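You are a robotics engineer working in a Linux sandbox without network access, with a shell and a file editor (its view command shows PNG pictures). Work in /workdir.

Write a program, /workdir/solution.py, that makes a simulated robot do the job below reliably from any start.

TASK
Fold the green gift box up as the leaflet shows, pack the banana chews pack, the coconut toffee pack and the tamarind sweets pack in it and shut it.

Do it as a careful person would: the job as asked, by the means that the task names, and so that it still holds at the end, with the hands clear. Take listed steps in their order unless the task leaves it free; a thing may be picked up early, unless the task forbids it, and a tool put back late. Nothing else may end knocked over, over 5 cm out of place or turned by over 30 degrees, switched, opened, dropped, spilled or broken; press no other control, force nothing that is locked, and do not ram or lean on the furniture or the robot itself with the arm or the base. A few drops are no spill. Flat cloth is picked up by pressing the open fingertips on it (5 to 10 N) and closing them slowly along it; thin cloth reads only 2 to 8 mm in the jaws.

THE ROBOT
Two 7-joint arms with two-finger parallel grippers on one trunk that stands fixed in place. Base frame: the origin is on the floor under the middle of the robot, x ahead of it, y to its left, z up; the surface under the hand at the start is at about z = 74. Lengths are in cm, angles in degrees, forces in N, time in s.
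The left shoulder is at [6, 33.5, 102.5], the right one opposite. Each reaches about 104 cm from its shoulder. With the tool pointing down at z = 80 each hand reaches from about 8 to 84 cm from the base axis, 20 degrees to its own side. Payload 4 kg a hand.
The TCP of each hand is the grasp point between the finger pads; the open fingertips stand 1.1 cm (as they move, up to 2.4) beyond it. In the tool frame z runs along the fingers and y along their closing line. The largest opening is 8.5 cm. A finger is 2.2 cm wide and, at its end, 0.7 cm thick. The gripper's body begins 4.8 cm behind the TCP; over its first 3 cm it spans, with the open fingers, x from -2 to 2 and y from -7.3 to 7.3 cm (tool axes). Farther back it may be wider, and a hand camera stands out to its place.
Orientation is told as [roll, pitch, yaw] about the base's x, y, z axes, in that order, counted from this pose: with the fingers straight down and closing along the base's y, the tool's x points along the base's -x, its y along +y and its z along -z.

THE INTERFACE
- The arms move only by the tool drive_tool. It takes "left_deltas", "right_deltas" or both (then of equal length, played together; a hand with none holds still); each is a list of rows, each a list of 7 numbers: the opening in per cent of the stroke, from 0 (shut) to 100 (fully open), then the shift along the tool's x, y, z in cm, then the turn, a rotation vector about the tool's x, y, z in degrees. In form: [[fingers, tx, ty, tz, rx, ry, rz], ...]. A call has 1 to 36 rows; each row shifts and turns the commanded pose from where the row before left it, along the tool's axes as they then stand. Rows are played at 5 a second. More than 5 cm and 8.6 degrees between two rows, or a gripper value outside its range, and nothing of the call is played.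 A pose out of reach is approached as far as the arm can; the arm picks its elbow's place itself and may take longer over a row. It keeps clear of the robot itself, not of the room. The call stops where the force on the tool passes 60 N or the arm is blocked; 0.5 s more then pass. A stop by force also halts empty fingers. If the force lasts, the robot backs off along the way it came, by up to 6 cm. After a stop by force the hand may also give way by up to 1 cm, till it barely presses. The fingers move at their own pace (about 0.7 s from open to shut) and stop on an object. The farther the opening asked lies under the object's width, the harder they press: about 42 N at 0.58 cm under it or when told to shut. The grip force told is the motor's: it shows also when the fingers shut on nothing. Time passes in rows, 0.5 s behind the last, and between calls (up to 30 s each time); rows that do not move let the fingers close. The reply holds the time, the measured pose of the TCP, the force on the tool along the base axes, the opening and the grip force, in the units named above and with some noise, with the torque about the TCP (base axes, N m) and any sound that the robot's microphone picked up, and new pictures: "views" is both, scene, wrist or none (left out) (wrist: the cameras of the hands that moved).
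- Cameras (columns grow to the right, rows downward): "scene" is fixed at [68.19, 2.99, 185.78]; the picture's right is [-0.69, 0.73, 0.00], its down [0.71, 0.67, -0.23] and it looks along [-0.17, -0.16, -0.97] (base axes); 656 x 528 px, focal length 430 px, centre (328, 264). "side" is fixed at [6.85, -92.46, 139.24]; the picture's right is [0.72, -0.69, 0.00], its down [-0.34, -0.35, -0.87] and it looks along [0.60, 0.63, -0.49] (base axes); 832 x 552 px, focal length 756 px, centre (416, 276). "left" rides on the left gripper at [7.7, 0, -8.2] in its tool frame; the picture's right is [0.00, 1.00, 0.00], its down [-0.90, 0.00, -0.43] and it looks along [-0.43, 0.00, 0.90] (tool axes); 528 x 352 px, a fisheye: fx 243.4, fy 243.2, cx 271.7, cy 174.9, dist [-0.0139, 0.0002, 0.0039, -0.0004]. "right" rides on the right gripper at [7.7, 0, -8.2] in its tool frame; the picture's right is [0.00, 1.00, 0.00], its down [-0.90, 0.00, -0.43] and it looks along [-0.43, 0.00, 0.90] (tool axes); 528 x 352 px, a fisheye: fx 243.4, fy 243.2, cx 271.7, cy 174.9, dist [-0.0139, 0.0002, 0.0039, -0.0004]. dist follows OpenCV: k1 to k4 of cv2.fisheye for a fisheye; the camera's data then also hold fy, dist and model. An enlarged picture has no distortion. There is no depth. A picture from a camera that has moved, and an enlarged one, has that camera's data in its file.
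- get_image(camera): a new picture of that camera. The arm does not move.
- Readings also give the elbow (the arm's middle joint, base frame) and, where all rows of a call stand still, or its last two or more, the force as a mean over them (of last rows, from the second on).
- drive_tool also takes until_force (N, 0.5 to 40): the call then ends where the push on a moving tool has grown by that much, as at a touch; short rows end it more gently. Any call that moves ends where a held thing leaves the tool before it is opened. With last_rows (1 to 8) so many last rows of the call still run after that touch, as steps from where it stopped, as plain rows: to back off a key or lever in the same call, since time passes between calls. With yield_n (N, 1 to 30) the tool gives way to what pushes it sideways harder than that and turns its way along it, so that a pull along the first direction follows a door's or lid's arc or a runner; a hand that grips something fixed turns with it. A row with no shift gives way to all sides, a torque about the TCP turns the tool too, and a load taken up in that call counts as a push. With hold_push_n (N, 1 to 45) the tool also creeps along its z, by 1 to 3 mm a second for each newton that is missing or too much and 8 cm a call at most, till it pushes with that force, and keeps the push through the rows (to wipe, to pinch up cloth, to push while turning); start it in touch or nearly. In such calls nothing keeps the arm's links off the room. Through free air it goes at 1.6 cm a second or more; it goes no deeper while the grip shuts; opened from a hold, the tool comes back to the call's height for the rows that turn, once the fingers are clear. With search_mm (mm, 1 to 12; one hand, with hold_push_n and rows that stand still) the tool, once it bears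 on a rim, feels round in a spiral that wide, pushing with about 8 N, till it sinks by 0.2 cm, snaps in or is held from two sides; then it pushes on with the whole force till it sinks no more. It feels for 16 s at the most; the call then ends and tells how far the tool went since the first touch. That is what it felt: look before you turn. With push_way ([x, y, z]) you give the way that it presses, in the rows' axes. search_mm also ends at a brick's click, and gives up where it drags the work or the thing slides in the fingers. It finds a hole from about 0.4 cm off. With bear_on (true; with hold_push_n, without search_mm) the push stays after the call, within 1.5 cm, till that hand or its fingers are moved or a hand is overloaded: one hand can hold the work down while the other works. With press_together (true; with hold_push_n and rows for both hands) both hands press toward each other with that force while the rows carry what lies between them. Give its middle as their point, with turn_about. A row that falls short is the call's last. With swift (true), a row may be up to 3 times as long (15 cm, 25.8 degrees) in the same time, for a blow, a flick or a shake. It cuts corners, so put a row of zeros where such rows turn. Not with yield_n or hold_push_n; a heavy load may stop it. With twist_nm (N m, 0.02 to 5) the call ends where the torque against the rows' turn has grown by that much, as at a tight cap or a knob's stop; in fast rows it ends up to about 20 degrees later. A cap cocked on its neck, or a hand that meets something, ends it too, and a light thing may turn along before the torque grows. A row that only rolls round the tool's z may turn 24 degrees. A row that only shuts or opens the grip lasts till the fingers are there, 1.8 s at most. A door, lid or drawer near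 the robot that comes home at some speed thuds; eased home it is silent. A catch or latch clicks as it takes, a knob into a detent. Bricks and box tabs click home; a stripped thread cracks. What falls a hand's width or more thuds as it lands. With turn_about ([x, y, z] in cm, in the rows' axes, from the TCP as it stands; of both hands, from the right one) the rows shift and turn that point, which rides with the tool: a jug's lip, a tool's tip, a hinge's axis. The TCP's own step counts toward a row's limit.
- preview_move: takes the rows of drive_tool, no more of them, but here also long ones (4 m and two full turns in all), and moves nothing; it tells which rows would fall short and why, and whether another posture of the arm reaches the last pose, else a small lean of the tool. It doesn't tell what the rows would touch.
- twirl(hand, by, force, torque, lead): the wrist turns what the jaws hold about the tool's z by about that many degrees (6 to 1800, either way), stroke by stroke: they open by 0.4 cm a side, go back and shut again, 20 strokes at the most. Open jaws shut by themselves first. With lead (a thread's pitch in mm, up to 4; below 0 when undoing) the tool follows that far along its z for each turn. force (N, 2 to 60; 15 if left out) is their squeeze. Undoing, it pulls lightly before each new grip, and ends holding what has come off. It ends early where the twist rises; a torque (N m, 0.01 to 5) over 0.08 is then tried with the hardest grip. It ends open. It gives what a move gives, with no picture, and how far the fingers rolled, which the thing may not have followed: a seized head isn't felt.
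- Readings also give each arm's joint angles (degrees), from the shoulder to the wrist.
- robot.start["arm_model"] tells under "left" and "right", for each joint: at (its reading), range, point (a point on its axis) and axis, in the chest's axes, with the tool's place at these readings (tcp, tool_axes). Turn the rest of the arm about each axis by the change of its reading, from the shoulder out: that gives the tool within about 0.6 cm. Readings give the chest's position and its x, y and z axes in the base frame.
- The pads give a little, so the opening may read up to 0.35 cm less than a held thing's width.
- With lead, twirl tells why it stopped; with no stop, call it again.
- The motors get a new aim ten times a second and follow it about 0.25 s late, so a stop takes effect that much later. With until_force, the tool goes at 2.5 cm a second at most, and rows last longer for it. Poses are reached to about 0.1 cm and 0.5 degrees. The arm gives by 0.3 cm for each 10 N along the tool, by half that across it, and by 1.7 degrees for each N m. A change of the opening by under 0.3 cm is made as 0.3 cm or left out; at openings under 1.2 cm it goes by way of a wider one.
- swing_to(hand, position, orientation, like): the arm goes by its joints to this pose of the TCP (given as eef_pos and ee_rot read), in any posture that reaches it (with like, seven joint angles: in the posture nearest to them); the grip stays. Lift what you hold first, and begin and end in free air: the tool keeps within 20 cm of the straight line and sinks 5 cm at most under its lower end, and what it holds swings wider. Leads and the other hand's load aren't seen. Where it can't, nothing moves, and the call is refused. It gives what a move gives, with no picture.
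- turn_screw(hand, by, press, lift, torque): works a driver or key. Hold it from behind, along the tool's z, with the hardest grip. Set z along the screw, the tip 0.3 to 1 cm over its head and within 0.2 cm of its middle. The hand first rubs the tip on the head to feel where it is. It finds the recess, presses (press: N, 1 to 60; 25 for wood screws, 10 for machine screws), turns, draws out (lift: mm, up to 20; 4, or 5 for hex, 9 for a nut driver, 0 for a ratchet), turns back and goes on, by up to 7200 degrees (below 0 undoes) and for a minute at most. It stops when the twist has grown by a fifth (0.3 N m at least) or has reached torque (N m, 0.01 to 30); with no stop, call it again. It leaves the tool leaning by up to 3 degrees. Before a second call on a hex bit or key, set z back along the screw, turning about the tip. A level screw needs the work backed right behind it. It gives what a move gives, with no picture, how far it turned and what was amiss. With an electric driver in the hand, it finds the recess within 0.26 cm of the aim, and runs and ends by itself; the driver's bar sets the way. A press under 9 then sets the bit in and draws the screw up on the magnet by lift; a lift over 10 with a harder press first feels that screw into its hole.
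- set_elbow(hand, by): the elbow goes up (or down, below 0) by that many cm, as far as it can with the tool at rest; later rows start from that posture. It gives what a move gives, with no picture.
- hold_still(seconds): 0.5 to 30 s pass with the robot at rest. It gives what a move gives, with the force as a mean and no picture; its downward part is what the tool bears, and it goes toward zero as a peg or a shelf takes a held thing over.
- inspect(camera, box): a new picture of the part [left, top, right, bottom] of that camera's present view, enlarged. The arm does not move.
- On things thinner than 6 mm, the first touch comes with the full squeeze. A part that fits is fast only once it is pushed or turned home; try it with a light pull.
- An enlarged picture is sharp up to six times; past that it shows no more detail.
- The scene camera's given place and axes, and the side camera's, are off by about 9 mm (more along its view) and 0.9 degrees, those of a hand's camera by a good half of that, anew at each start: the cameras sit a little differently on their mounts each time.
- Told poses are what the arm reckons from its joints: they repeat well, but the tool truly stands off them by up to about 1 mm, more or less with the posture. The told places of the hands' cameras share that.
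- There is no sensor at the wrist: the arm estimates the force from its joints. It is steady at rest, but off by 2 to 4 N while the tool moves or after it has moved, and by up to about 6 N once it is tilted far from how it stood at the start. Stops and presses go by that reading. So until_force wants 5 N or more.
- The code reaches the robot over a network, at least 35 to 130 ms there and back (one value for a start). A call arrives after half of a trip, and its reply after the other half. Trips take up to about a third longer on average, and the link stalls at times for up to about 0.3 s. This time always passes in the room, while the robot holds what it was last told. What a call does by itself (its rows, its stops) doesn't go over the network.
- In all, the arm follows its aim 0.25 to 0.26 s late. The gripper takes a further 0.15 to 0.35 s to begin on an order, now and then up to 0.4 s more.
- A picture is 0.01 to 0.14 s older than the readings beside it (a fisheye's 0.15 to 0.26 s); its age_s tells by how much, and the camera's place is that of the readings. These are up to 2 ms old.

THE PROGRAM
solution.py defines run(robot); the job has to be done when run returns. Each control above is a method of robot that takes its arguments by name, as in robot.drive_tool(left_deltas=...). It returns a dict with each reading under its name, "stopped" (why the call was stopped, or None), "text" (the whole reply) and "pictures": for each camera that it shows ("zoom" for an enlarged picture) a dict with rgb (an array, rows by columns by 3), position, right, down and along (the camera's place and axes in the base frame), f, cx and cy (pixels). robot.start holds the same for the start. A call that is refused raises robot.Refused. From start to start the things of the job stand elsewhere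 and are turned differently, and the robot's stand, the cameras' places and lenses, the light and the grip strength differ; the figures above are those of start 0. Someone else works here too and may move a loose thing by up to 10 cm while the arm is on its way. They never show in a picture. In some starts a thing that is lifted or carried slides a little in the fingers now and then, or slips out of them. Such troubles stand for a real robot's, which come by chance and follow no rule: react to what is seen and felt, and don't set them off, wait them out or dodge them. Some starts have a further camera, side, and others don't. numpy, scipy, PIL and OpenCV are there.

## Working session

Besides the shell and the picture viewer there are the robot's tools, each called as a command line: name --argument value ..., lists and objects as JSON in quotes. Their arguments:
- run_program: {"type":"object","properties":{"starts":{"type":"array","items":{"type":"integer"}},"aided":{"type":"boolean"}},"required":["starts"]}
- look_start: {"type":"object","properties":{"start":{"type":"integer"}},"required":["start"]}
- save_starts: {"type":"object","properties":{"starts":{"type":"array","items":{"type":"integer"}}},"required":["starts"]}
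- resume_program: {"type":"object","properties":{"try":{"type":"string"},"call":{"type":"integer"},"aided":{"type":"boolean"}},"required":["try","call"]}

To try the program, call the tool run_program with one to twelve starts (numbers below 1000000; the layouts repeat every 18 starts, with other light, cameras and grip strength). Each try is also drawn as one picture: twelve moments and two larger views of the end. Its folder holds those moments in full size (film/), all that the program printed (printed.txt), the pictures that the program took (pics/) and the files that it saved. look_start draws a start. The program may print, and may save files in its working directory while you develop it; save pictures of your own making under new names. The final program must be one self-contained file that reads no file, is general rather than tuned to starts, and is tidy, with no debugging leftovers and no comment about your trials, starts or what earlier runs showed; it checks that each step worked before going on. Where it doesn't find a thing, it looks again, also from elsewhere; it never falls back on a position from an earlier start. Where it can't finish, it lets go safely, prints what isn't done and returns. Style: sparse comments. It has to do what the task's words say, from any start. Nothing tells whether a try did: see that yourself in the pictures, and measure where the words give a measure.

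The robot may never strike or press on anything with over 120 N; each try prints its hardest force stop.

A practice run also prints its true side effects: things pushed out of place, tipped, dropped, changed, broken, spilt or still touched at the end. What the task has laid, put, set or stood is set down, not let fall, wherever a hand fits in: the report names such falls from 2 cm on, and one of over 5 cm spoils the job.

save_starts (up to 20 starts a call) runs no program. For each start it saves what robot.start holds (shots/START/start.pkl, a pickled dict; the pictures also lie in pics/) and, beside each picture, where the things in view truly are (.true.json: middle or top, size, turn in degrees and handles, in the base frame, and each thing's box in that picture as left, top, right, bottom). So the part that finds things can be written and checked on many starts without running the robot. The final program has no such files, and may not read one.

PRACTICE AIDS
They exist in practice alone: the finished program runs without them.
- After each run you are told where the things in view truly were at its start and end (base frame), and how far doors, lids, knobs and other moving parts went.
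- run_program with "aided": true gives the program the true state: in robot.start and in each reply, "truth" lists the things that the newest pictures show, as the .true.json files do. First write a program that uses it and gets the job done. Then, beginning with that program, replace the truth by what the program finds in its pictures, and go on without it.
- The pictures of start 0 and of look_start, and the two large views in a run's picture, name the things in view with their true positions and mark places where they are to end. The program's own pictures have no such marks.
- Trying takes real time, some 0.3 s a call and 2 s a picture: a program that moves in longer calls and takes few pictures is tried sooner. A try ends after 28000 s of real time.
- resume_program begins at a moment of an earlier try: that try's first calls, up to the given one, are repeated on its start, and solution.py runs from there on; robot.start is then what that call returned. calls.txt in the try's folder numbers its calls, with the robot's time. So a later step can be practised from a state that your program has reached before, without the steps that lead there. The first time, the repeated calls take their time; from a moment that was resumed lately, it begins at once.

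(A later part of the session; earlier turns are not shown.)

```bash
cd /workdir; cat dev/core.py dev/dbg.py dev/tail.py dev/mk dev/final
```

```text
import re

import cv2
import numpy as np
from scipy.optimize import least_squares
from scipy.spatial.transform import Rotation as Rot

HANDS = ('left', 'right')
HAND = {-1: 'left', 1: 'right'}
DOWN = np.diag([-1., 1., -1.])
U, V, W = np.eye(3)
STROKE = 8.5
TABLE = 74.0
CARD = 0.3


def sind(a):
    return np.sin(np.radians(a))


def cosd(a):
    return np.cos(np.radians(a))


def vec(*a):
    return np.array(a, float)


def unit(a):
    return a / (np.linalg.norm(a, axis=-1, keepdims=True) + 1e-12)


def turn(axis, deg):
    return Rot.from_rotvec(unit(axis) * np.radians(deg)).as_matrix()


def wrap(a, period=360):
    return (a + period / 2) % period - period / 2


def tilt(deg, toward):
    """The upright, tipped toward a level direction."""
    return W * cosd(deg) + unit(toward) * sind(deg)


def aim(up, cam):
    """Tool axes with the wrist in direction `up` and the camera on side `cam`."""
    z = -unit(up)
    x = unit(cam - z * (cam @ z))
    return np.stack([x, np.cross(z, x), z], 1)


def reach(gap):
    """How far the fingertips stand beyond the TCP at this opening."""
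    return np.sqrt(5.75 ** 2 - (gap / 2 - 0.57) ** 2) - 3.3


def between(start, end, steps):
    """Even steps from one (position, axes, opening) to another."""
    spin = Rot.from_matrix(start[1].T @ end[1]).as_rotvec()
    return [(start[0] + (end[0] - start[0]) * t, start[1] @ Rot.from_rotvec(spin * t).as_matrix(),
             start[2] + (end[2] - start[2]) * t) for t in np.arange(1, steps + 1) / steps]


class Failed(Exception):
    pass


class Pose:
    """A place for the fingertips' middle (or the tool point `ref` beside it), with an opening and a pace."""

    def __init__(self, at, axes, gap=0.0, step=3.0, ref=(0, 0, 0)):
        self.axes, self.gap, self.step = axes, gap, step
        self.tcp = vec(*at) - axes @ (vec(*ref) + W * reach(gap))


class Arms:
    """Plays poses given in the box's frame: u to the right, v toward the lid, w up from the table."""

    def __init__(self, robot):
        self.robot = robot
        self.state, self.clicks = robot.start, 0
        self.set_frame(0, 0, 0)
        self.gap = {h: min(STROKE, self.width(h)) for h in HANDS}
        self.cmd = {h: self.measured(h) for h in HANDS}

    def call(self, name, **args):
        try:
            reply = getattr(self.robot, name)(**args)
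        except self.robot.Refused as refusal:
            self.cmd = {hand: self.measured(hand) for hand in HANDS}
            raise Failed(str(refusal))
        self.clicks += len(re.findall('heard:.*click', reply['text']))
        if 'left_eef_pos' in reply:
            self.state = reply
        return reply

    def measured(self, hand):
        axes = Rot.from_euler('xyz', self.state[hand + '_ee_rot'], degrees=True).as_matrix() @ DOWN
        return vec(*self.state[hand + '_eef_pos']), axes

    def set_frame(self, x, y, yaw):
        self.origin, self.axes = vec(x, y, TABLE), turn(W, yaw)

    def tip(self, hand):
        p, axes = self.measured(hand)
        return self.axes.T @ (p + axes[:, 2] * reach(min(STROKE, self.width(hand))) - self.origin)

    def width(self, hand):
        return self.state[hand + '_gripper_width']

    def force(self, hand):
        return self.axes.T @ vec(*self.state[hand + '_contact_force'])

    def here(self, hand, shift=(0, 0, 0), gap=None, step=3.0):
        """The commanded pose, shifted."""
        p, axes = self.cmd[hand]
        pose = Pose((0, 0, 0), self.axes.T @ axes, self.gap[hand] if gap is None else gap, step)
        pose.tcp = self.axes.T @ (p - self.origin) + shift
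        return pose

    def anchor(self, *hands):
        """Rows are relative, so small errors add up: in free air, take the readings' word."""
        for hand in hands:
            p, axes = self.measured(hand)
            self.cmd[hand] = p, between((*self.cmd[hand], 0), (p, axes, 0), 2)[0][1]

    def rows(self, hand, poses):
        track, outward = [(*self.cmd[hand], self.gap[hand])], V if hand == 'left' else -V
        for pose in poses:
            stops = [(self.origin + self.axes @ pose.tcp, self.axes @ pose.axes, pose.gap)]
            spin = Rot.from_matrix(stops[0][1] @ track[-1][1].T).as_rotvec(degrees=True)
            p, axes, gap = between(track[-1], stops[0], 2)[0]
            if abs(spin[2]) > 120 and axes[:, 0] @ outward > 0:
                # The wrist only has the range to turn its camera round by the inner side.
                stops.insert(0, (p, turn(spin, 180) @ axes, gap))
            for q, to, gap in stops:
                p, axes, _ = track[-1]
                steps = max(np.linalg.norm(q - p) / pose.step, np.degrees(Rot.from_matrix(axes.T @ to).magnitude()) / 8, 1)
                track += between(track[-1], (q, to, gap), int(np.ceil(steps - 1e-6)))
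        return track[1:]

    def move(self, plans, may_stop=False, **args):
        """Plays a list of poses for each hand; tells whether it ran to its end."""
        tracks = {h: self.rows(h, poses) for h, poses in plans.items()}
        length = max(map(len, tracks.values()))
        tracks = {h: track + track[-1:] * (length - len(track)) for h, track in tracks.items()}
        while any(tracks.values()):
            deltas = {}
            for hand, track in tracks.items():
                p, axes = self.cmd[hand]
                deltas[hand + '_deltas'] = rows = []
                for q, to, gap in track[:36]:
                    spin = Rot.from_matrix(axes.T @ to).as_rotvec(degrees=True)
                    rows.append([float(x) for x in (np.clip(gap / STROKE * 100, 0, 100), *axes.T @ (q - p), *spin)])
                    p, axes, self.gap[hand] = q, to, gap
                self.cmd[hand] = p, axes
            reply = self.call('drive_tool', **deltas, **args)
            parted = re.search(r'stopped in row (\d+).*left the tool', reply['text'])
            if parted:
                # Fingers coming off the card end the call too: take up both hands' aims again.
                tracks = {h: track[int(parted[1]) - 1:] for h, track in tracks.items()}
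                length = max(map(len, tracks.values()))
                for hand in HANDS:
                    track = tracks.get(hand) or [(*self.cmd[hand], self.gap[hand])] * length
                    self.cmd[hand] = self.measured(hand)
                    tracks[hand] = between((*self.cmd[hand], track[0][2]), track[0], 3) + track[1:]
                continue
            short = [h for h in HANDS if reply['stopped'] or h + ' hand out of reach' in reply['text']]
            for hand in short:
                self.cmd[hand] = self.measured(hand)
            if short and not may_stop:
                raise Failed(reply['stopped'] or f'the {short[0]} hand fell short')
            if short:
                return False
            tracks = {h: track[36:] for h, track in tracks.items()}
        return True

    def go(self, hand, *poses, **args):
        return self.move({hand: poses}, **args)

    def both(self, poses, **args):
        """Moves both hands at once; `poses` is told the side, -1 or 1."""
        return self.move({hand: poses(s) for s, hand in HAND.items()}, **args)

    def wait(self, seconds):
        self.call('hold_still', seconds=seconds)

    def swing(self, hand, position, axes, like):
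        angles = Rot.from_matrix(axes @ DOWN).as_euler('xyz', degrees=True)
        self.call('swing_to', hand=hand, position=[float(x) for x in position],
                  orientation=[float(x) for x in angles], like=list(like))
        self.cmd[hand] = vec(*position), axes


# ---------------------------------------------------------------- dev only
import pickle, os, sys, time, traceback
LOG = open('log.txt', 'w')
RESUME = None; MOCK = False; ONLY_LAYOUT = False
np.set_printoptions(precision=1, suppress=True, linewidth=200)
def log(*a):
    print(*a, file=LOG); LOG.flush()
def f1(v, n=1): return '[' + ' '.join(f'{x:.{n}f}' for x in v) + ']'
KEY = {'front wall': 'front', 'back wall': 'back', 'lid': 'lid', 'tuck flap': 'tuck'}; SHORT = dict(front='FW', back='BW', lid='LID', tuck='TK')
for s_, S_ in ((-1, 'left'), (1, 'right')):
    for n_, k_, N_ in (('front ear', 'front ear', 'FE'), ('back ear', 'back ear', 'BE'), ('outer wall', 'outer', 'O'), ('wall top', 'top', 'T'), ('inner wall', 'inner', 'I'), ('lid wing', 'wing', 'W')):
        KEY[S_ + ' ' + n_] = k_, s_; SHORT[k_, s_] = S_[0].upper() + N_
def packed(o, f):
    o = dict(o); o['pictures'] = {k: dict(c, rgb=f(c['rgb'])) for k, c in o.get('pictures', {}).items()}; return o
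png = lambda x: cv2.imencode('.png', x, [cv2.IMWRITE_PNG_COMPRESSION, 1])[1]
class Replay:
    def __init__(s, robot):
        s.robot, s.Refused, s.old, s.k, s.rec = robot, robot.Refused, [], 0, open('replies.pkl', 'wb')
        if RESUME and robot.start['time'] > 0.5:
            f = open(f'/workdir/runs/{RESUME[0]}/replies.pkl', 'rb'); s.old = [pickle.load(f) for _ in range(RESUME[1] + 1)]
        s.start = s.next('start', lambda: robot.start)
    def next(s, name, get):
        if s.k < len(s.old):
            was, o = s.old[s.k]; assert was == name, (s.k, was, name)
            pickle.dump((name, o), s.rec); o = packed(o, lambda x: cv2.imdecode(x, 1))
            if s.k == len(s.old) - 1: LOG.seek(0); LOG.truncate(); log('resumed', s.k, o.get('time'), s.robot.start['time'])
        else:
            o = get(); pickle.dump((name, packed(o, png)), s.rec)
        s.rec.flush(); s.k += 1; return o
    def __getattr__(s, name): return lambda **kw: s.next(name, lambda: getattr(s.robot, name)(**kw))
class Dev(Job):
    def __init__(s, robot):
        if not MOCK: robot = Replay(robot)
        s.n = 0; s.T = {}; s.last = {}; Job.__init__(s, robot); s.take(s.state); s.looks = open('looks.pkl', 'wb')
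    def take(s, o):
        for t in o.get('truth', []): t['t'] = s.n; s.T[t['name'].replace('green gift box ', '')] = t
    def call(s, name, **kw):
        s.n += 1; o = Job.call(s, name, **kw); s.take(o)
        for l in o['text'].split('\n'):
            if any(k in l for k in ('sound', 'heard', 'click', 'short', 'stopped', 'reach')): log(f'   #{s.n}>>', l[:170])
        return o
    def true_place(s):
        t = s.T['green gift box']; c = np.array(t['centre']); a = t['yaw']; num = den = 0
        for n, (pu, pv) in {'left outer wall': (-10.83, 0), 'right outer wall': (10.83, 0), 'front wall': (0, -6.65), 'back wall': (0, 6.65)}.items():
            if n in s.T and s.T[n]['t'] == t['t']:
                d = np.array(s.T[n]['pivot']) - c; e = wrap(np.degrees(np.arctan2(d[1], d[0]) - np.arctan2(pv, pu)) - a)
                num += e * (pu * pu + pv * pv); den += pu * pu + pv * pv
        return vec(c[0], c[1], a + num / (den + 150))
    def true_folds(s, age=0): return {KEY[n]: t['now'] for n, t in s.T.items() if n in KEY and t['t'] >= s.n - age}
    def box_error(s):
        if 'green gift box' not in s.T or s.place is None: return ''
        e = s.true_place() - s.place; t = s.T['green gift box']
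        return 'box' + f1([*(turn(W, -s.place[2]) @ e)[:2], wrap(e[2])]) + (f" tilt{t['tilt']}" if t['tilt'] else '')
    def show(s, tag, hs=HANDS, j=False):
        if MOCK: return s.robot.report(s, tag)
        now = s.true_folds(); an = ' '.join(f'{SHORT[k]}{a:.0f}' for k, a in now.items() if abs(a - s.last.get(k, 0)) > 2.5); s.last.update({k: a for k, a in now.items() if abs(a - s.last.get(k, 0)) > 2.5})
        log(f"#{s.n} {tag}:", *[f"{h[0]}{f1(s.tip(h))} F{f1(s.force(h), 0)}" + (f" g{s.width(h):.2f}" if s.width(h) > 0.05 else '') + (f1(s.state[h + '_joint angles'], 0) if j else '') for h in ([hs] if isinstance(hs, str) else hs)], s.box_error(), an)
    def seen(s, views, loose, q, place=None, folds=None):
        true = s.true_folds(3); keep = s.place; s.place = keep if place is None else place; folds = s.folds if folds is None else folds
        pickle.dump(dict(n=s.n, views=[(dict(v.lens, rgb=png(v.lens['rgb'])), v.mount.copy()) for v in views], place=s.place, folds=dict(folds), before=dict(s.folds), loose=loose, true=true, true_place=s.true_place() if s.T else None), s.looks); s.looks.flush()
        log(f'#{s.n} LOOK t{s.state["time"]:.0f} {f1(s.place)} q{q:.2f}', s.box_error(), *[f'{SHORT[k]}{folds[k]:.0f}' + (f'/{true[k]:.0f}' if k in true else '') for k in loose]); s.place = keep
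    def fold(s, what, *a, **k):
        log(f'#{s.n} STEP', what); Job.fold(s, what, *a, **k)
    def found(s, name, match, place):
        t = next((t for n, t in s.T.items() if n.startswith(name)), None)
        log(f'#{s.n} {name} {match:.2f}', f1(place) if match else '', 'err' + f1([*(place[:2] - t['centre'][:2]), wrap(place[2] - t['yaw'], 180)]) if t and match else '')
    def planned(s, table, route, room):
        log('route', *map(lambda p: f1(p, 0), route))
        im = np.dstack([table * 120, (room < 0.5) * 120, table * 0]).astype(np.uint8)
        for n, p in s.packs.items(): im[cell(pack_corners(n, p))] = 255
        cv2.imwrite('plan.png', cv2.resize(im[::-1, ::-1], None, fx=3, fy=3, interpolation=0))


def run(robot):
    job = Dev(robot)
    try: job.work()
    except Exception:
        log(traceback.format_exc()[-700:]); job.show('FAILED', j=True); job.close_up(); job.let_go()


def run(robot):
    job = Job(robot)
    try:
        job.work()
    except Failed as trouble:
        print(f'Stopped: {trouble}. Not done: {", ".join(job.to_do)}.')
        try:
            job.let_go()
        except Failed as trouble:
            print(f'The hands could not be drawn clear: {trouble}.')
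#!/bin/bash
# dev/mk ['python lines to append']
cd /workdir; cat dev/core.py dev/see.py dev/plan.py dev/job.py dev/dbg.py > solution.py; echo "$1" >> solution.py; python3 -m py_compile solution.py
#!/bin/bash
# the clean build
cd /workdir; { cat dev/head.py dev/core.py dev/see.py dev/plan.py dev/job.py | grep -v '#D$' | sed 's/except Failed as trouble:/except Failed:/'; cat dev/tail.py; } > solution.py
python3 -m py_compile solution.py; python3 -m pyflakes solution.py 2>/dev/null; grep -nE "log\(|show\(|seen\(|self\.found\(|truth|#D" solution.py; wc solution.py
```

```bash
cd /workdir; cat dev/see.py dev/plan.py
```

```text
def mirrored(half):
    return half + [(-u, v) for u, v in half[::-1]]


def blank_panels():
    """name: (parent, point on the crease, axis it folds about, outline when flat)"""
    panels = {
        'base': (None, (0, 0), U, mirrored([(10.83, -6.65), (10.83, 6.65)])),
        'front': ('base', (0, -6.65), -U, mirrored([(10.5, -13.15), (10.5, -6.65)])),
        'back': ('base', (0, 6.65), U, mirrored([(10.5, 6.65), (10.5, 13.15)])),
        'lid': ('back', (0, 13.15), U, mirrored([(9.7, 13.15), (9.7, 26.1)])),
        'tuck': ('lid', (0, 26.1), U, mirrored([(9.2, 26.1), (9.2, 30.5), (7.7, 32)])),
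    }
    ear = [(10.5, 6.85), (16.7, 6.85), (16.7, 11.35), (14.2, 12.7), (10.5, 12.95)]
    for s in HAND:
        for name, parent, outline in (
                ('front ear', 'front', [(u, -v) for u, v in ear]),
                ('back ear', 'back', ear),
                ('outer', 'base', [(10.83, -6.8), (17.34, -6.8), (17.34, 6.8), (10.83, 6.8)]),
                ('top', ('outer', s), [(17.34, -6.5), (18, -6.4), (18, 6.4), (17.34, 6.5)]),
                ('inner', ('top', s), [(18, -6.35), (24.4, -6.1), (24.4, 6.1), (18, 6.35)]),
                ('wing', 'lid', [(9.7, 13.3), (12, 14.2), (14, 16.6), (15.2, 18.8), (15.2, 23.4), (9.7, 25.4)])):
            panels[name, s] = parent, (s * outline[0][0], 0), -s * V, [(s * u, v) for u, v in outline]
    return panels


PANELS = blank_panels()


def faces(place, folds):
    """The panels' corners in the base frame, each list filled up to the same length."""
    frames, corners = {None: (turn(W, place[2]), vec(place[0], place[1], TABLE + CARD / 2))}, []
    for name, (parent, crease, axis, outline) in PANELS.items():
        axes, origin = frames[parent]
        crease, fold = vec(*crease, 0), turn(axis, folds.get(name, 0))
        frames[name] = axes, origin = axes @ fold, origin + axes @ (crease - fold @ crease)
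        corners.append(origin + np.array(outline + outline[:7 - len(outline)]) @ axes[:, :2].T)
    return np.array(corners)


def outside(rays, eye, corners):
    """How far each ray passes outside the card's silhouette, in cm; below 0 within it."""
    corners = corners - eye
    normal = np.cross(corners[:, 1] - corners[:, 0], corners[:, 2] - corners[:, 1])
    facing = np.sign(np.sum(normal * corners[:, 0], 1))
    corners = corners - unit(normal)[:, None] * facing[:, None, None] * CARD / 2
    middle = corners[:, :4].mean(1)
    sides = unit(np.cross(corners[:, 1:], corners[:, :-1])) * facing[:, None, None]
    beyond = (rays @ sides.reshape(-1, 3).T).reshape(len(rays), *sides.shape[:2]).max(2)
    spread = np.arccos(np.sum(unit(corners) * unit(middle)[:, None], 2).min(1))
    beyond = np.maximum(beyond, np.arccos(np.clip(rays @ unit(middle).T, -1, 1)) - spread)
    return (beyond * np.linalg.norm(middle, axis=1)).min(1)


def thinned(points, count):
    return points[np.random.default_rng(0).permutation(len(points))[:count]]


def solid(mask):
    """The mask without thin parts, such as the card's brown cut edges or leaves."""
    return mask & (cv2.blur(mask.astype(np.float32), (9, 9)) > 0.55)


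class View:
    """A picture, sorted into card and bare table. `mount` corrects its camera: a shift and a turn."""

    def __init__(self, picture, mount):
        self.lens, self.mount = picture, mount
        self.rgb = picture['rgb'].astype(np.float32) + 4
        red, green, blue = cv2.GaussianBlur(self.rgb, (0, 0), 0.7).transpose(2, 0, 1)
        warm, cool = np.log(red / green), np.log(blue / green)
        self.card = solid((warm < -0.22) & (warm - cool < 0.15) & (green > 25))
        self.wood = solid((warm > 0.14) & (warm < 0.4) & (warm + cool < 0.08) & (cool > -0.58) & (red > 65))
        self.balance = red - green

    def camera(self, mount=None):
        mount = self.mount if mount is None else mount
        axes = Rot.from_matrix(np.array([self.lens[k] for k in ('right', 'down', 'along')]).T)
        return self.lens['position'] + axes.apply(mount[:3]), (axes * Rot.from_rotvec(mount[3:], degrees=True)).as_matrix()

    def radius(self, angle):
        if self.lens.get('model') != 'fisheye':
            return np.tan(np.minimum(angle, 1.4))
        return angle * np.polyval([*self.lens['dist'][::-1], 1], angle ** 2)

    def scale(self):
        lens = self.lens
        return vec(lens['f'], lens.get('fy', lens['f'])), vec(lens['cx'], lens['cy']) - 0.5

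    def rays(self, pixels):
        """Directions in the camera's own axes."""
        focal, centre = self.scale()
        flat, angles = (pixels - centre) / focal, np.linspace(0, 1.4, 1000)
        angle = np.interp(np.linalg.norm(flat, axis=1), self.radius(angles), angles)
        return np.c_[unit(flat) * np.sin(angle)[:, None], np.cos(angle)]

    def pixels(self, points):
        (eye, axes), (focal, centre) = self.camera(), self.scale()
        local = unit((points - eye) @ axes)
        return centre + focal * unit(local[..., :2]) * self.radius(np.arccos(local[..., 2:]))

    def sample(self, image, points):
        at = self.pixels(points).astype(np.float32)
        return cv2.remap(image.astype(np.float32), at[..., 0], at[..., 1], cv2.INTER_LINEAR)

    def outline(self):
        """Pixels, to a fraction, where card borders on bare table."""
        found = []
        for flip in (1, -1):
            balance, card, wood = (a.T if flip < 0 else a for a in (self.balance, self.card, self.wood))
            row, col = np.nonzero((balance[:, 2:-3] > 0) != (balance[:, 3:-2] > 0))
            clean = card[row, col] & wood[row, col + 5] | wood[row, col] & card[row, col + 5]
            row, col = row[clean], col[clean] + 2
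            found.append(np.c_[col + balance[row, col] / (balance[row, col] - balance[row, col + 1]), row][:, ::flip])
        return np.vstack(found)

    def evidence(self, corners, margin):
        """Rays through the outline, the card and the table near the box as it is expected."""
        eye, axes = self.camera()
        groups = []
        for pixels, count in ((self.outline(), 400), (np.argwhere(self.card)[:, ::-1], 150), (np.argwhere(self.wood)[:, ::-1], 300)):
            rays = self.rays(thinned(pixels, 6 * count))
            groups.append(rays[outside(rays @ axes.T, eye, corners) < margin][:count] if len(rays) else rays)
        return groups

    def misfit(self, evidence, corners, mount=None):
        eye, axes = self.camera(mount)
        off = outside(np.vstack(evidence) @ axes.T, eye, corners)
        edge, card, wood = np.split(off, np.cumsum([len(group) for group in evidence[:2]]))
        return np.r_[edge, np.maximum(card, 0), np.minimum(wood, 0)]


def fit(views, place, folds, loose=(), calibrate=False, margin=4):
    """Adjusts the box's place, the `loose` folds and, if asked, the cameras' mounts to the views."""
    evidence = [view.evidence(faces(place, folds), margin) for view in views]
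    mounts = list({id(view.mount): view.mount for view in views}.values()) if calibrate else []

    def unpack(x):
        trial = {id(mount): values for mount, values in zip(mounts, x[3 + len(loose):].reshape(-1, 6))}
        return x[:3], {**folds, **dict(zip(loose, x[3:]))}, trial

    def misfit(x, scale):
        place, folds, trial = unpack(x)
        corners = faces(place, folds)
        off = np.concatenate([v.misfit(e, corners, trial.get(id(v.mount))) for v, e in zip(views, evidence)])
        return np.r_[np.sign(off) * scale * np.sqrt(np.log1p((off / scale) ** 2)), (x - start) * stiffness]

    x = np.concatenate([place, [folds.get(name, 0) for name in loose], *mounts])
    start = np.r_[x[:3 + len(loose)], np.zeros(6 * len(mounts))]
    stiffness = np.r_[0.05, 0.05, 0.02, np.full(len(loose), 0.04), np.full(6 * len(mounts), 0.4)]
    for scale in (1.0, 0.15):
        x = least_squares(misfit, x, args=(scale,), x_scale='jac', xtol=1e-5, ftol=1e-4, max_nfev=25).x
    place, folds, trial = unpack(x)
    for mount in mounts:
        mount[:] = trial[id(mount)]
    corners = faces(place, folds)
    off = np.concatenate([v.misfit(e, corners)[:len(e[0])] for v, e in zip(views, evidence)])
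    return place, folds, np.sum(np.abs(off) < 0.35) / max(len(off), 150)


def likeliest(views, guesses):
    """Of several guesses (place, folds, ...), the one that the views contradict least; in doubt the first."""
    shapes = [faces(*guess[:2]) for guess in guesses]
    evidence = [view.evidence(np.vstack(shapes[::len(shapes) // 20 + 1]), 4) for view in views]
    costs = [sum(np.sum(np.log1p(v.misfit(e, corners) ** 2)) for v, e in zip(views, evidence)) for corners in shapes]
    costs[0] -= 3
    return guesses[np.argmin(costs)]


def chart(x, y, z):
    return np.stack(np.broadcast_arrays(x[:, None], y[None], z), -1)


GRID = chart(np.arange(10., 111), np.arange(-70., 71), TABLE)


def footprint(place, points):
    """How far points of the table lie outside the flat blank."""
    eye = vec(*place[:2], TABLE + 1000)
    return outside(unit(points.reshape(-1, 3) - eye), eye, faces(place, {})).reshape(points.shape[:-1])


def find_blank(views):
    """The flat blank's place, to a centimetre or two, and the share of it that was seen as card."""
    green = np.clip(sum(view.sample(view.card, GRID) - view.sample(view.wood, GRID) for view in views), -1, 1)
    span, found = np.arange(-36., 37), []
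    for yaw in range(-180, 180, 5):
        off = footprint((0, 0, yaw), chart(span, span, TABLE))
        pattern = (np.select([off < 0.01, off < 4], [1, -1]) / np.sum(off < 4)).astype(np.float32)
        score = cv2.filter2D(green, -1, pattern, borderType=cv2.BORDER_CONSTANT)
        found.append((score.max(), *GRID.reshape(-1, 3)[score.argmax(), :2], yaw))
    score, *place = max(found)
    return vec(*place), score


PACKS = {'banana': (10, 5), 'tamarind': (8, 4.6), 'coconut': (9, 4.8)}
PACK_HEIGHT = 2.2


def label(name, yaw, pitch, margin):
    """A sketch of a pack's top, a border line and rows of text, and the area it covers with a margin."""
    length, width = PACKS[name]
    span = np.arange(-int(5.8 / pitch), int(5.8 / pitch) + 1) * pitch
    u, v, _ = np.moveaxis(chart(span, span, 0) @ turn(W, yaw), -1, 0)
    rim = np.minimum(length / 2 - np.abs(u), width / 2 - np.abs(v))
    ink = 0.6 * np.exp(-((rim - 0.38) / max(0.22, pitch)) ** 2)
    for middle, height, share, weight in ((0.15, 0.12, 0.37, 1), (-0.11, 0.07, 0.38, 0.7), (-0.26, 0.05, 0.08, 0.5)):
        ink += weight * np.exp(-((v / width - middle) / height) ** 4 - (u / length / share) ** 16)
    area = (rim > -margin) / np.sum(rim > -margin)
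    ink -= np.sum(ink * area)
    return ink * area / np.sqrt(np.sum(ink ** 2 * area)), area


def match_label(view, name, around, reach, pitch, yaws, height):
    """Places (x, y, yaw) on a grid round a point, and how well the pack's top matches at each."""
    points = chart(*(middle + np.arange(-half - 5.8, half + 5.8, pitch) for middle, half in zip(around, reach)), height)
    light = np.log(view.sample(view.rgb[..., 1], points) + 1) * (-1 if name == 'banana' else 1)
    card = view.sample(view.card, points)
    clear = 1.001 - view.sample(cv2.dilate(view.card.astype(np.uint8), np.ones((9, 9))), points)
    blur = lambda image, width: cv2.GaussianBlur(image, (0, 0), width / pitch)
    light = light * clear + (1 - clear) * blur(light * clear, 1) / blur(clear, 1)
    strokes = cv2.morphologyEx(light, cv2.MORPH_TOPHAT, cv2.getStructuringElement(cv2.MORPH_ELLIPSE, (int(1.3 / pitch) | 1,) * 2))
    scores = np.array([-cv2.filter2D(card, -1, label(name, yaw, pitch, 0)[1]) for yaw in yaws])
    for image, margin, weight in ((light, -0.1, 0.35), (strokes, 0.3, 0.65)):
        image = blur(image - image.mean(), 0.2)
        for score, yaw in zip(scores, yaws):
            ink, area = label(name, yaw, pitch, margin)
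            variance = cv2.filter2D(image ** 2, -1, area) - cv2.filter2D(image, -1, area) ** 2
            score += weight * cv2.filter2D(image, -1, ink) / np.sqrt(np.maximum(variance, 0) + 0.03 ** 2)
    inside = np.all(np.abs(points[..., :2] - around[:2]) < reach, -1)
    return np.dstack([points[..., :2], yaws[scores.argmax(0)]]), scores.max(0) * inside


def pack_colour(view, name, points, pitch):
    """Where the colour suits the pack, and more so where table or card lies all round."""
    red, green, blue = np.log(cv2.GaussianBlur(view.sample(view.rgb, points), (0, 0), 1.1 / pitch) + 1).transpose(2, 0, 1)
    warm, cool = red - green, blue - green
    suits = {'banana': (cool < -0.42) & (warm > 0) & (green > 4.6),
             'tamarind': (warm > 0.15) & (warm + cool > 0.08),
             'coconut': (warm > 0.1) & (cool > -0.42) & (np.abs(warm + cool) < 0.14)}[name]
    bare = cv2.blur(view.sample(view.wood | view.card, points), (int(15 / pitch),) * 2)
    return suits * np.interp(bare, (0.2, 0.6), (0.5, 1))


def find_pack(views, name, around=(58, 0), reach=(40, 64), floor=0.0, taken=()):
    """How well the pack's printed top was matched, from 0 to 1, and its place (x, y, yaw)."""
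    found, height = [(0.0, None)], TABLE + floor + PACK_HEIGHT
    for view in views:
        places, scores = match_label(view, name, around, reach, 0.3, np.arange(0, 360, 10), height)
        scores *= pack_colour(view, name, places * (1, 1, 0) + W * height, 0.3)
        tried = list(taken)
        for _ in range(2):
            for other in tried:
                scores[np.linalg.norm(places[..., :2] - other[:2], axis=-1) < 4] = 0
            place = places.reshape(-1, 3)[scores.argmax()]
            tried.append(place)
            if scores.max() < 0.25:
                break
            for half, pitch, turns in ((2.7, 0.13, np.r_[-9:10:3, 171:190:3]), (0.4, 0.08, np.arange(-3, 4))):
                close, match = match_label(view, name, place, (half, half), pitch, place[2] + turns, height)
                place = close.reshape(-1, 3)[match.argmax()]
            found.append((match.max(), place))
    return max(found, key=lambda match: match[0])


WORK = vec(50, 11, -90)
BALANCE = vec(0, 7, 0)
SHOULDER = vec(6, 33.5)


def shoulder(s):
    return SHOULDER * (1, -s)


def distance_within(mask):
    return cv2.distanceTransform(np.pad(mask, 1).astype(np.uint8), cv2.DIST_L2, 5)[1:-1, 1:-1]


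def cell(points):
    index = np.clip(np.rint(points[..., :2] - GRID[0, 0, :2]).astype(int), 0, np.array(GRID.shape[:2]) - 1)
    return index[..., 0], index[..., 1]


def table_top(views, place, packs, votes):
    """The cells of GRID that so many views show as open table, the blank and the packs counted in."""
    bare = sum(view.sample(view.wood, GRID) > 0.5 for view in views) >= votes
    bare |= footprint(place, GRID) < 1.5
    for pack in packs:
        bare |= np.linalg.norm(GRID[..., :2] - pack[:2], axis=-1) < 5
    for operation, size in ((cv2.MORPH_CLOSE, 5), (cv2.MORPH_OPEN, 7)):
        bare = cv2.morphologyEx(bare.astype(np.uint8), operation, np.ones((size, size), np.uint8))
    parts = cv2.connectedComponents(bare)[1]
    return parts == parts[cell(place)]


def plan_route(place, table):
    """Places for the flat blank on its way to the working place, clear of what stands on the table."""
    room = distance_within(table | np.roll(table, -5, 0))
    rim = np.array([(u, v, 0) for panel in PANELS.values() for u, v in panel[3]])
    shifts = chart(np.arange(-12., 13), np.arange(-15., 16), 0).reshape(-1, 3)

    def cleared(place):
        cramped = np.maximum(0, 5 - room[cell(place + shifts[:, None] + rim @ turn(W, place[2]).T)])
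        return place + shifts[np.argmin(3 * np.sum(cramped ** 2, 1) + shifts ** 2 @ (3, 1, 0))]

    ends = [end + turn(W, end[2]) @ BALANCE for end in (place, cleared(WORK))]
    way = ends[1] - ends[0]
    way[2] = wrap(way[2])
    steps = int(np.ceil(max(abs(way[2]) / 20, np.linalg.norm(way[:2]) / 7, 1)))
    route = [ends[0] + way * t for t in np.arange(steps) / steps]
    return [cleared(stop - turn(W, stop[2]) @ BALANCE) for stop in route] + [cleared(WORK)]


def needed_room(place, route):
    """For each cell of GRID, the distance to where the blank will slide or the hands work low."""
    swept = np.zeros(GRID.shape[:2], bool)
    for a, b in zip([place] + route, route):
        for t in (0, 0.5, 1):
            swept |= footprint(a + t * vec(*(b - a)[:2], wrap(b[2] - a[2])), GRID) < 1
    u, v, _ = np.moveaxis((GRID - route[-1]) @ turn(W, route[-1][2]), -1, 0)
    swept |= (np.abs(u) < 32) & (np.abs(v) < 3) | (np.abs(u + 11) < 11) & (np.abs(v - 20) < 3)
    swept |= (np.abs(u - 12) < 12) & (np.abs(v + 10) < 3)
    return cv2.distanceTransform((~swept).astype(np.uint8), cv2.DIST_L2, 5)


def pack_corners(name, place):
    half = np.array(PACKS[name]) / 2
    return place + chart(half[0] * vec(-1, 0, 1), half[1] * vec(-1, 1), 0).reshape(-1, 3) @ turn(W, place[2]).T


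def parking_place(name, packs, table, room, s):
    """The nearest place within the hand's reach where a pack, laid along x, is out of the way."""
    spots = GRID.reshape(-1, 3) * (1, 1, 0)
    corners = cell(spots[:, None] + pack_corners(name, vec(0, 0, 0)))
    from_shoulder = np.linalg.norm(spots[:, :2] - shoulder(s), axis=1)
    lack = np.maximum(0, 3 - distance_within(table)[corners].min(1)) * 3 + np.maximum(0, 3 - room[corners].min(1))
    lack += np.maximum(0, from_shoulder - 69) + np.maximum(0, 27 - from_shoulder)
    for other in packs.keys() - {name}:
        apart = np.abs(spots[:, None] - pack_corners(other, packs[other]))[..., :2] - (8, 7)
        lack += np.maximum(0, -apart.max(2).min(1))
    return spots[np.argmin(30 * lack + np.linalg.norm(spots[:, :2] - packs[name][:2], axis=1))]
```

```bash
cd /workdir; ls runs | tail -25; ls runs/052_start103 runs/052_start103/pics runs/052_start103/film; cat runs/052_start103/printed.txt; sed -n 185,230p runs/052_start103/calls.txt | cut -c1-260
```

```text
050_start15
050_start17
050_start2
050_start3
050_start6
050_start7
050_start8
051_start18
051_start20
051_start22
051_start26
051_start27
051_start31
051_start33
051_start34
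052_start100
052_start101
052_start102
052_start103
052_start104
052_start105
052_start106
052_start107
052_start109
052_start111
runs/052_start103:
calls.txt
film
film.png
pics
printed.txt
solution.py

runs/052_start103/film:
00_0s.png
01_46s.png
02_69s.png
03_97s.png
04_128s.png
05_167s.png
06_200s.png
07_264s.png
08_339s.png
09_422s.png
10_525s.png
11_632s.png

runs/052_start103/pics:
000_left.json
000_left.png
000_right.json
000_right.png
000_scene.json
000_scene.png
000_side.json
000_side.png
005_scene.json
005_scene.png
006_left.json
006_left.png
007_right.json
007_right.png
010_left.json
010_left.png
016_left.json
016_left.png
019_left.json
019_left.png
032_left.json
032_left.png
035_left.json
035_left.png
048_left.json
048_left.png
053_left.json
053_left.png
054_right.json
054_right.png
059_left.json
059_left.png
060_right.json
060_right.png
065_left.json
065_left.png
066_right.json
066_right.png
071_left.json
071_left.png
072_right.json
072_right.png
077_left.json
077_left.png
078_right.json
078_right.png
080_left.json
080_left.png
081_right.json
081_right.png
084_left.json
084_left.png
085_right.json
085_right.png
087_left.json
087_left.png
088_right.json
088_right.png
092_zoom.json
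092_zoom.png
093_left.json
093_left.png
094_right.json
094_right.png
119_zoom.json
119_zoom.png
120_left.json
120_left.png
121_right.json
121_right.png
144_zoom.json
144_zoom.png
145_left.json
145_left.png
146_right.json
146_right.png
161_zoom.json
161_zoom.png
162_left.json
162_left.png
163_right.json
163_right.png
177_zoom.json
177_zoom.png
178_left.json
178_left.png
179_right.json
179_right.png
197_zoom.json
197_zoom.png
198_left.json
198_left.png
199_right.json
199_right.png
223_zoom.json
223_zoom.png
224_left.json
224_left.png
225_right.json
225_right.png
243_zoom.json
243_zoom.png
244_left.json
244_left.png
245_right.json
245_right.png
267_zoom.json
267_zoom.png
268_left.json
268_left.png
269_right.json
269_right.png
Stopped: could not raise a side. Not done: fold the box, put the banana pack in, put the coconut pack in, put the tamarind pack in, shut the lid.
185 521.9 s drive_tool
186 522.0 s inspect
187 522.1 s get_image
188 522.2 s get_image
189 524.7 s drive_tool
190 528.2 s drive_tool
191 529.4 s drive_tool
192 531.5 s drive_tool
193 534.0 s drive_tool
194 538.4 s drive_tool
195 540.0 s hold_still
196 542.1 s drive_tool
197 547.8 s drive_tool
198 549.4 s hold_still
199 556.7 s drive_tool
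200 560.3 s hold_still
201 564.6 s drive_tool
202 566.8 s drive_tool
203 569.7 s drive_tool
204 569.8 s inspect
205 569.9 s get_image
206 570.0 s get_image
207 573.1 s drive_tool
208 577.2 s drive_tool
209 578.1 s drive_tool
210 579.6 s drive_tool
211 582.0 s drive_tool
212 582.8 s drive_tool
213 583.5 s drive_tool
214 586.1 s drive_tool
215 590.5 s drive_tool
216 592.1 s hold_still
217 593.4 s drive_tool
218 599.0 s drive_tool
219 600.6 s hold_still
220 608.0 s drive_tool
221 611.5 s hold_still
222 615.9 s drive_tool
223 617.4 s drive_tool
224 619.8 s drive_tool
225 622.7 s drive_tool
226 622.8 s inspect
227 622.9 s get_image
228 623.0 s get_image
229 626.7 s drive_tool
230 627.8 s drive_tool
```

```bash
cd /workdir; dev/mk; tail -3 solution.py; grep -nE "STEP|LOOK|pried|edge|hold" runs/051_start18/log.txt | sed -n 1,70p | cut -c1-220
```

```text
    except Exception:
        log(traceback.format_exc()[-700:]); job.show('FAILED', j=True); job.close_up(); job.let_go()

4:#6 LOOK t5 [60.2 -3.6 -121.5] q0.93 box[0.1 -0.0 -0.2]
18:#42 LOOK t103 [56.4 2.8 -111.3] q0.98 box[0.2 -0.0 0.2]
21:#47 LOOK t110 [52.8 7.0 -100.5] q0.98 box[0.2 -0.0 0.1]
24:#52 LOOK t118 [49.6 12.3 -89.1] q0.99 box[0.2 -0.1 0.0]
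27:#57 LOOK t125 [50.2 10.7 -89.3] q0.99 box[0.2 -0.2 0.2]
29:#71 LOOK t141 [50.0 10.5 -89.3] q0.99 box[-0.0 0.0 0.1]
30:#71 STEP raise the back wall
31:#73 hold: r[4.0 20.6 0.6] F[4 -4 18] g8.54 box[-0.1 0.2 0.1] 
32:#76 edge 0.02: l[-15.9 20.6 -0.1] F[-11 -2 3] box[-0.1 0.2 0.0] 
33:#77 pried: l[-12.3 20.6 5.2] F[-5 -3 6] box[-0.1 0.2 0.0] LW69
34:#81 hold: r[-3.1 -3.4 0.8] F[6 -4 28] g8.54 box[-0.1 0.2 0.0] LW35
37:#92 LOOK t225 [50.2 10.6 -89.5] q0.99 box[0.0 0.1 -0.2] BW83 LID-12 LW3/4 LBE-14/-13 RBE-13 FW1
38:#92 STEP raise the front wall
39:#94 hold: l[-2.0 -8.6 0.3] F[-4 -6 34] g8.62 box[0.0 0.1 -0.1] BW83
40:#97 edge -0.07: r[17.3 -9.5 -0.0] F[12 0 9] box[0.0 0.1 -0.1] RBE-13
41:#98 pried: r[13.2 -9.5 5.8] F[6 -0 12] box[0.0 0.1 -0.1] RFE70
42:#102 hold: l[-0.9 1.8 0.3] F[-4 -9 30] g8.62 box[0.0 0.1 -0.1] RFE35 LID-12
45:#113 LOOK t297 [50.2 10.6 -89.5] q1.00 box[0.0 0.1 -0.3] FW85 LFE-12/-13 RFE0/2 BW82 LID-12
46:#113 STEP turn the ears in
47:#115 hold: l[-3.0 -0.5 0.3] F[-3 -7 24] g7.53 box[0.0 0.1 -0.3] RFE2 FW84 LFE-13
49:#127 LOOK t341 [50.3 10.6 -89.6] q1.00 box[0.0 0.1 -0.3] RFE88/90 RBE88/86 FW82 BW74 LID-12
50:#127 STEP turn the ears in
51:#129 hold: r[2.9 -0.5 0.3] F[4 -3 21] g7.45 box[0.0 0.1 -0.2] RBE86 RFE90 FW82 BW74
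53:#141 LOOK t386 [50.3 10.6 -89.5] q1.00 box[0.0 0.1 -0.1] LFE88/88 LBE88/86 FW83 BW70 LID-11
54:#141 STEP raise a side
55:#143 hold: r[3.6 0.4 0.6] F[8 -5 28] g2.18 box[0.0 0.1 -0.3] LFE88 BW70 LBE86
56:#146 edge -0.14: l[-24.8 0.1 -0.1] F[-12 -2 6] box[0.0 0.1 -0.1] 
57:#147 pried: l[-20.8 0.1 5.6] F[-7 -2 6] box[0.0 0.1 -0.1] LT10 LI60
59:#160 LOOK t436 [50.3 10.7 -89.6] q1.00 box[0.1 0.1 -0.3] LO47/48 LI31/29 FW83 BW70 LID-11
60:#160 STEP roll a side in
66:#184 LOOK t499 [51.4 10.8 -90.7] q1.00 box[0.0 -0.0 -0.1] LID-14
67:#184 STEP raise a side
68:#186 hold: l[-3.6 0.3 0.6] F[-2 -9 31] g2.22 box[0.0 -0.0 -0.2] 
69:#189 edge -0.11: r[24.8 0.1 -0.1] F[12 -2 8] box[0.0 0.1 -0.1] 
70:#190 pried: r[20.7 0.1 5.8] F[6 -1 13] box[0.0 0.1 -0.0] RI65 RT5
72:#203 LOOK t547 [51.5 10.8 -90.6] q1.00 box[0.0 -0.0 -0.3] RO48/48 RI29/32 LID-14
73:#203 STEP roll a side in
81:#229 LOOK t611 [52.5 10.8 -89.4] q1.00 box[0.1 0.0 -0.3] LID-12
82:#229 STEP crease the wings
84:#243 LOOK t644 [53.6 10.7 -89.2] q1.00 box[0.0 0.0 0.0] LW63/64 RW61/64 LID-9/-8
85:#244 STEP fold the wings in
87:#252 LOOK t671 [53.6 10.6 -88.7] q1.00 box[0.0 -0.0 -0.3] LW93/93 RW92/93 LID-11/-11
88:#253 STEP crease the tuck flap
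89:#254 holds: r[10.5 -1.5 4.1] F[0 2 2] g0.97 box[-0.1 -0.0 -0.1] RW93 LW93
92:#264 LOOK t706 [53.6 10.7 -88.7] q1.00 box[0.0 0.1 -0.0] TK72/76 LID-28/-28
95:#275 LOOK t723 [53.7 10.8 -88.2] q1.00 box[0.1 -0.0 -0.6] LID-27
98:#288 LOOK t741 [53.7 10.8 -88.3] q1.00 box[0.1 0.0 -0.5] LID-28
103:#298 LOOK t755 [53.7 10.8 -88.4] q1.00 box[0.1 0.0 -0.4] LID-28
106:#311 LOOK t774 [53.7 10.8 -88.3] q0.89 box[0.1 0.0 -0.5] LID-28
111:#321 LOOK t788 [53.6 10.8 -88.3] q0.89 box[0.1 0.0 -0.5] LID-28
114:#333 LOOK t803 [53.7 10.8 -88.3] q0.93 box[0.1 0.0 -0.5] LID-28
117:#333 STEP stand the lid up
118:#341 LOOK t823 [53.5 10.8 -88.5] q0.90 box[0.1 0.0 0.4] LID-3/-5
119:#342 STEP shut the lid
122:#351 LOOK t864 [53.5 10.9 -88.2] q1.00 box[0.1 0.0 -0.1] LID90 TK90
```

run_program --starts '[103]' --aided true

```text
start 103: the program ran to its end; ended at 874 s after 350 calls; force stops 0; side effects: none; picture: runs/053_start103/film.png
truly, at the start (base frame, cm): green gift box middle [59.4, 6.3, 74.1], turned -167.0 degrees; banana chews pack middle [48.5, 34.7, 75.1], turned 81.0 degrees; green gift box inside top [59.5, 5.9, 74.3], turned -167.0 degrees; coconut toffee pack middle [63.2, 29.0, 75.1], turned -90.0 degrees; tamarind sweets pack middle [42.9, -30.5, 75.1], turned -167.0 degrees; green gift box right back ear middle [48.5, -6.3, 74.1], turned to 0.0 degrees (shut 90.0, open 0.0); green gift box front wall middle [57.2, 15.9, 74.1], turned to 0.0 degrees (shut 90.0, open 0.0); green gift box right lid wing middle [52.1, -15.7, 74.1], turned to 0.0 degrees (shut 90.0, open 0.0); green gift box right wall top middle [42.2, 2.3, 74.1], turned to 0.0 degrees (shut 90.0, open 0.0); green gift box right outer wall middle [45.7, 3.1, 74.1], turned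 to 0.0 degrees (shut 90.0, open 0.0); green gift box right inner wall middle [38.7, 1.5, 74.1], turned to 0.0 degrees (shut 90.0, open 0.0); green gift box right front ear middle [44.0, 12.8, 74.1], turned to -0.0 degrees (shut 90.0, open 0.0); green gift box left front ear middle [70.3, 18.9, 74.1], turned to -0.0 degrees (shut 90.0, open 0.0); green gift box back wall middle [61.7, -3.3, 74.1], turned to -0.0 degrees (shut 90.0, open 0.0); green gift box lid middle [63.9, -12.8, 74.1], turned to 0.0 degrees (shut 90.0, open 0.0); green gift box tuck flap middle [66.0, -22.0, 74.1], turned to -0.0 degrees (shut 90.0, open 0.0)
truly, at the end (base frame, cm): green gift box middle [54.2, 11.7, 74.1], turned -90.0 degrees; banana chews pack middle [55.0, 18.3, 75.4], turned 0.0 degrees; green gift box inside top [54.6, 11.7, 74.3], turned -90.0 degrees; coconut toffee pack middle [54.7, 5.1, 75.4], turned 0.0 degrees; tamarind sweets pack middle [54.7, 11.6, 75.4], turned 180.0 degrees; green gift box left wall top middle [54.2, 22.3, 80.6], turned to 91.9 degrees (shut 90.0, open 0.0); green gift box right wall top middle [54.1, 1.2, 80.7], turned to 83.5 degrees (shut 90.0, open 0.0); green gift box left front ear middle [50.5, 22.3, 77.3], turned to 89.6 degrees (shut 90.0, open 0.0); green gift box right front ear middle [50.4, 1.2, 77.3], turned to 89.6 degrees (shut 90.0, open 0.0); green gift box left outer wall middle [54.2, 22.6, 77.4], turned to 89.6 degrees (shut 90.0, open 0.0); green gift box right outer wall middle [54.1, 0.9, 77.4], turned to 89.6 degrees (shut 90.0, open 0.0); green gift box left lid wing middle [54.2, 21.2, 78.0], turned to 94.8 degrees (shut 90.0, open 0.0); green gift box left inner wall middle [54.2, 21.9, 77.4], turned to 87.5 degrees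 (shut 90.0, open 0.0); green gift box right lid wing middle [54.1, 2.1, 78.0], turned to 90.4 degrees (shut 90.0, open 0.0); green gift box right inner wall middle [54.1, 1.6, 77.5], turned to 95.9 degrees (shut 90.0, open 0.0); green gift box left back ear middle [57.8, 22.2, 77.2], turned to 89.6 degrees (shut 90.0, open 0.0)
truly, parts that move: green gift box right back ear turns from 90 (shut) to 0 (open) degrees: 0 at the start, -27 to 150.7 on the way, 89.6 at the end; green gift box front wall turns from 90 (shut) to 0 (open) degrees: 0 at the start, 0 to 148.4 on the way, 89.2 at the end; green gift box right lid wing turns from 90 (shut) to 0 (open) degrees: 0 at the start, -0.1 to 153.7 on the way, 90.4 at the end; green gift box right wall top turns from 90 (shut) to 0 (open) degrees: 0 at the start, -0.1 to 86.9 on the way, 83.5 at the end; green gift box right outer wall turns from 90 (shut) to 0 (open) degrees: 0 at the start, -0.1 to 90.5 on the way, 89.6 at the end; green gift box right inner wall turns from 90 (shut) to 0 (open) degrees: 0 at the start, 0 to 134.9 on the way, 95.9 at the end; green gift box right front ear turns from 90 (shut) to 0 (open) degrees: -0 at the start, -33.8 to 153.2 on the way, 89.6 at the end; green gift box left front ear turns from 90 (shut) to 0 (open) degrees: -0 at the start, -34.1 to 154.3 on the way, 89.6 at the end
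```

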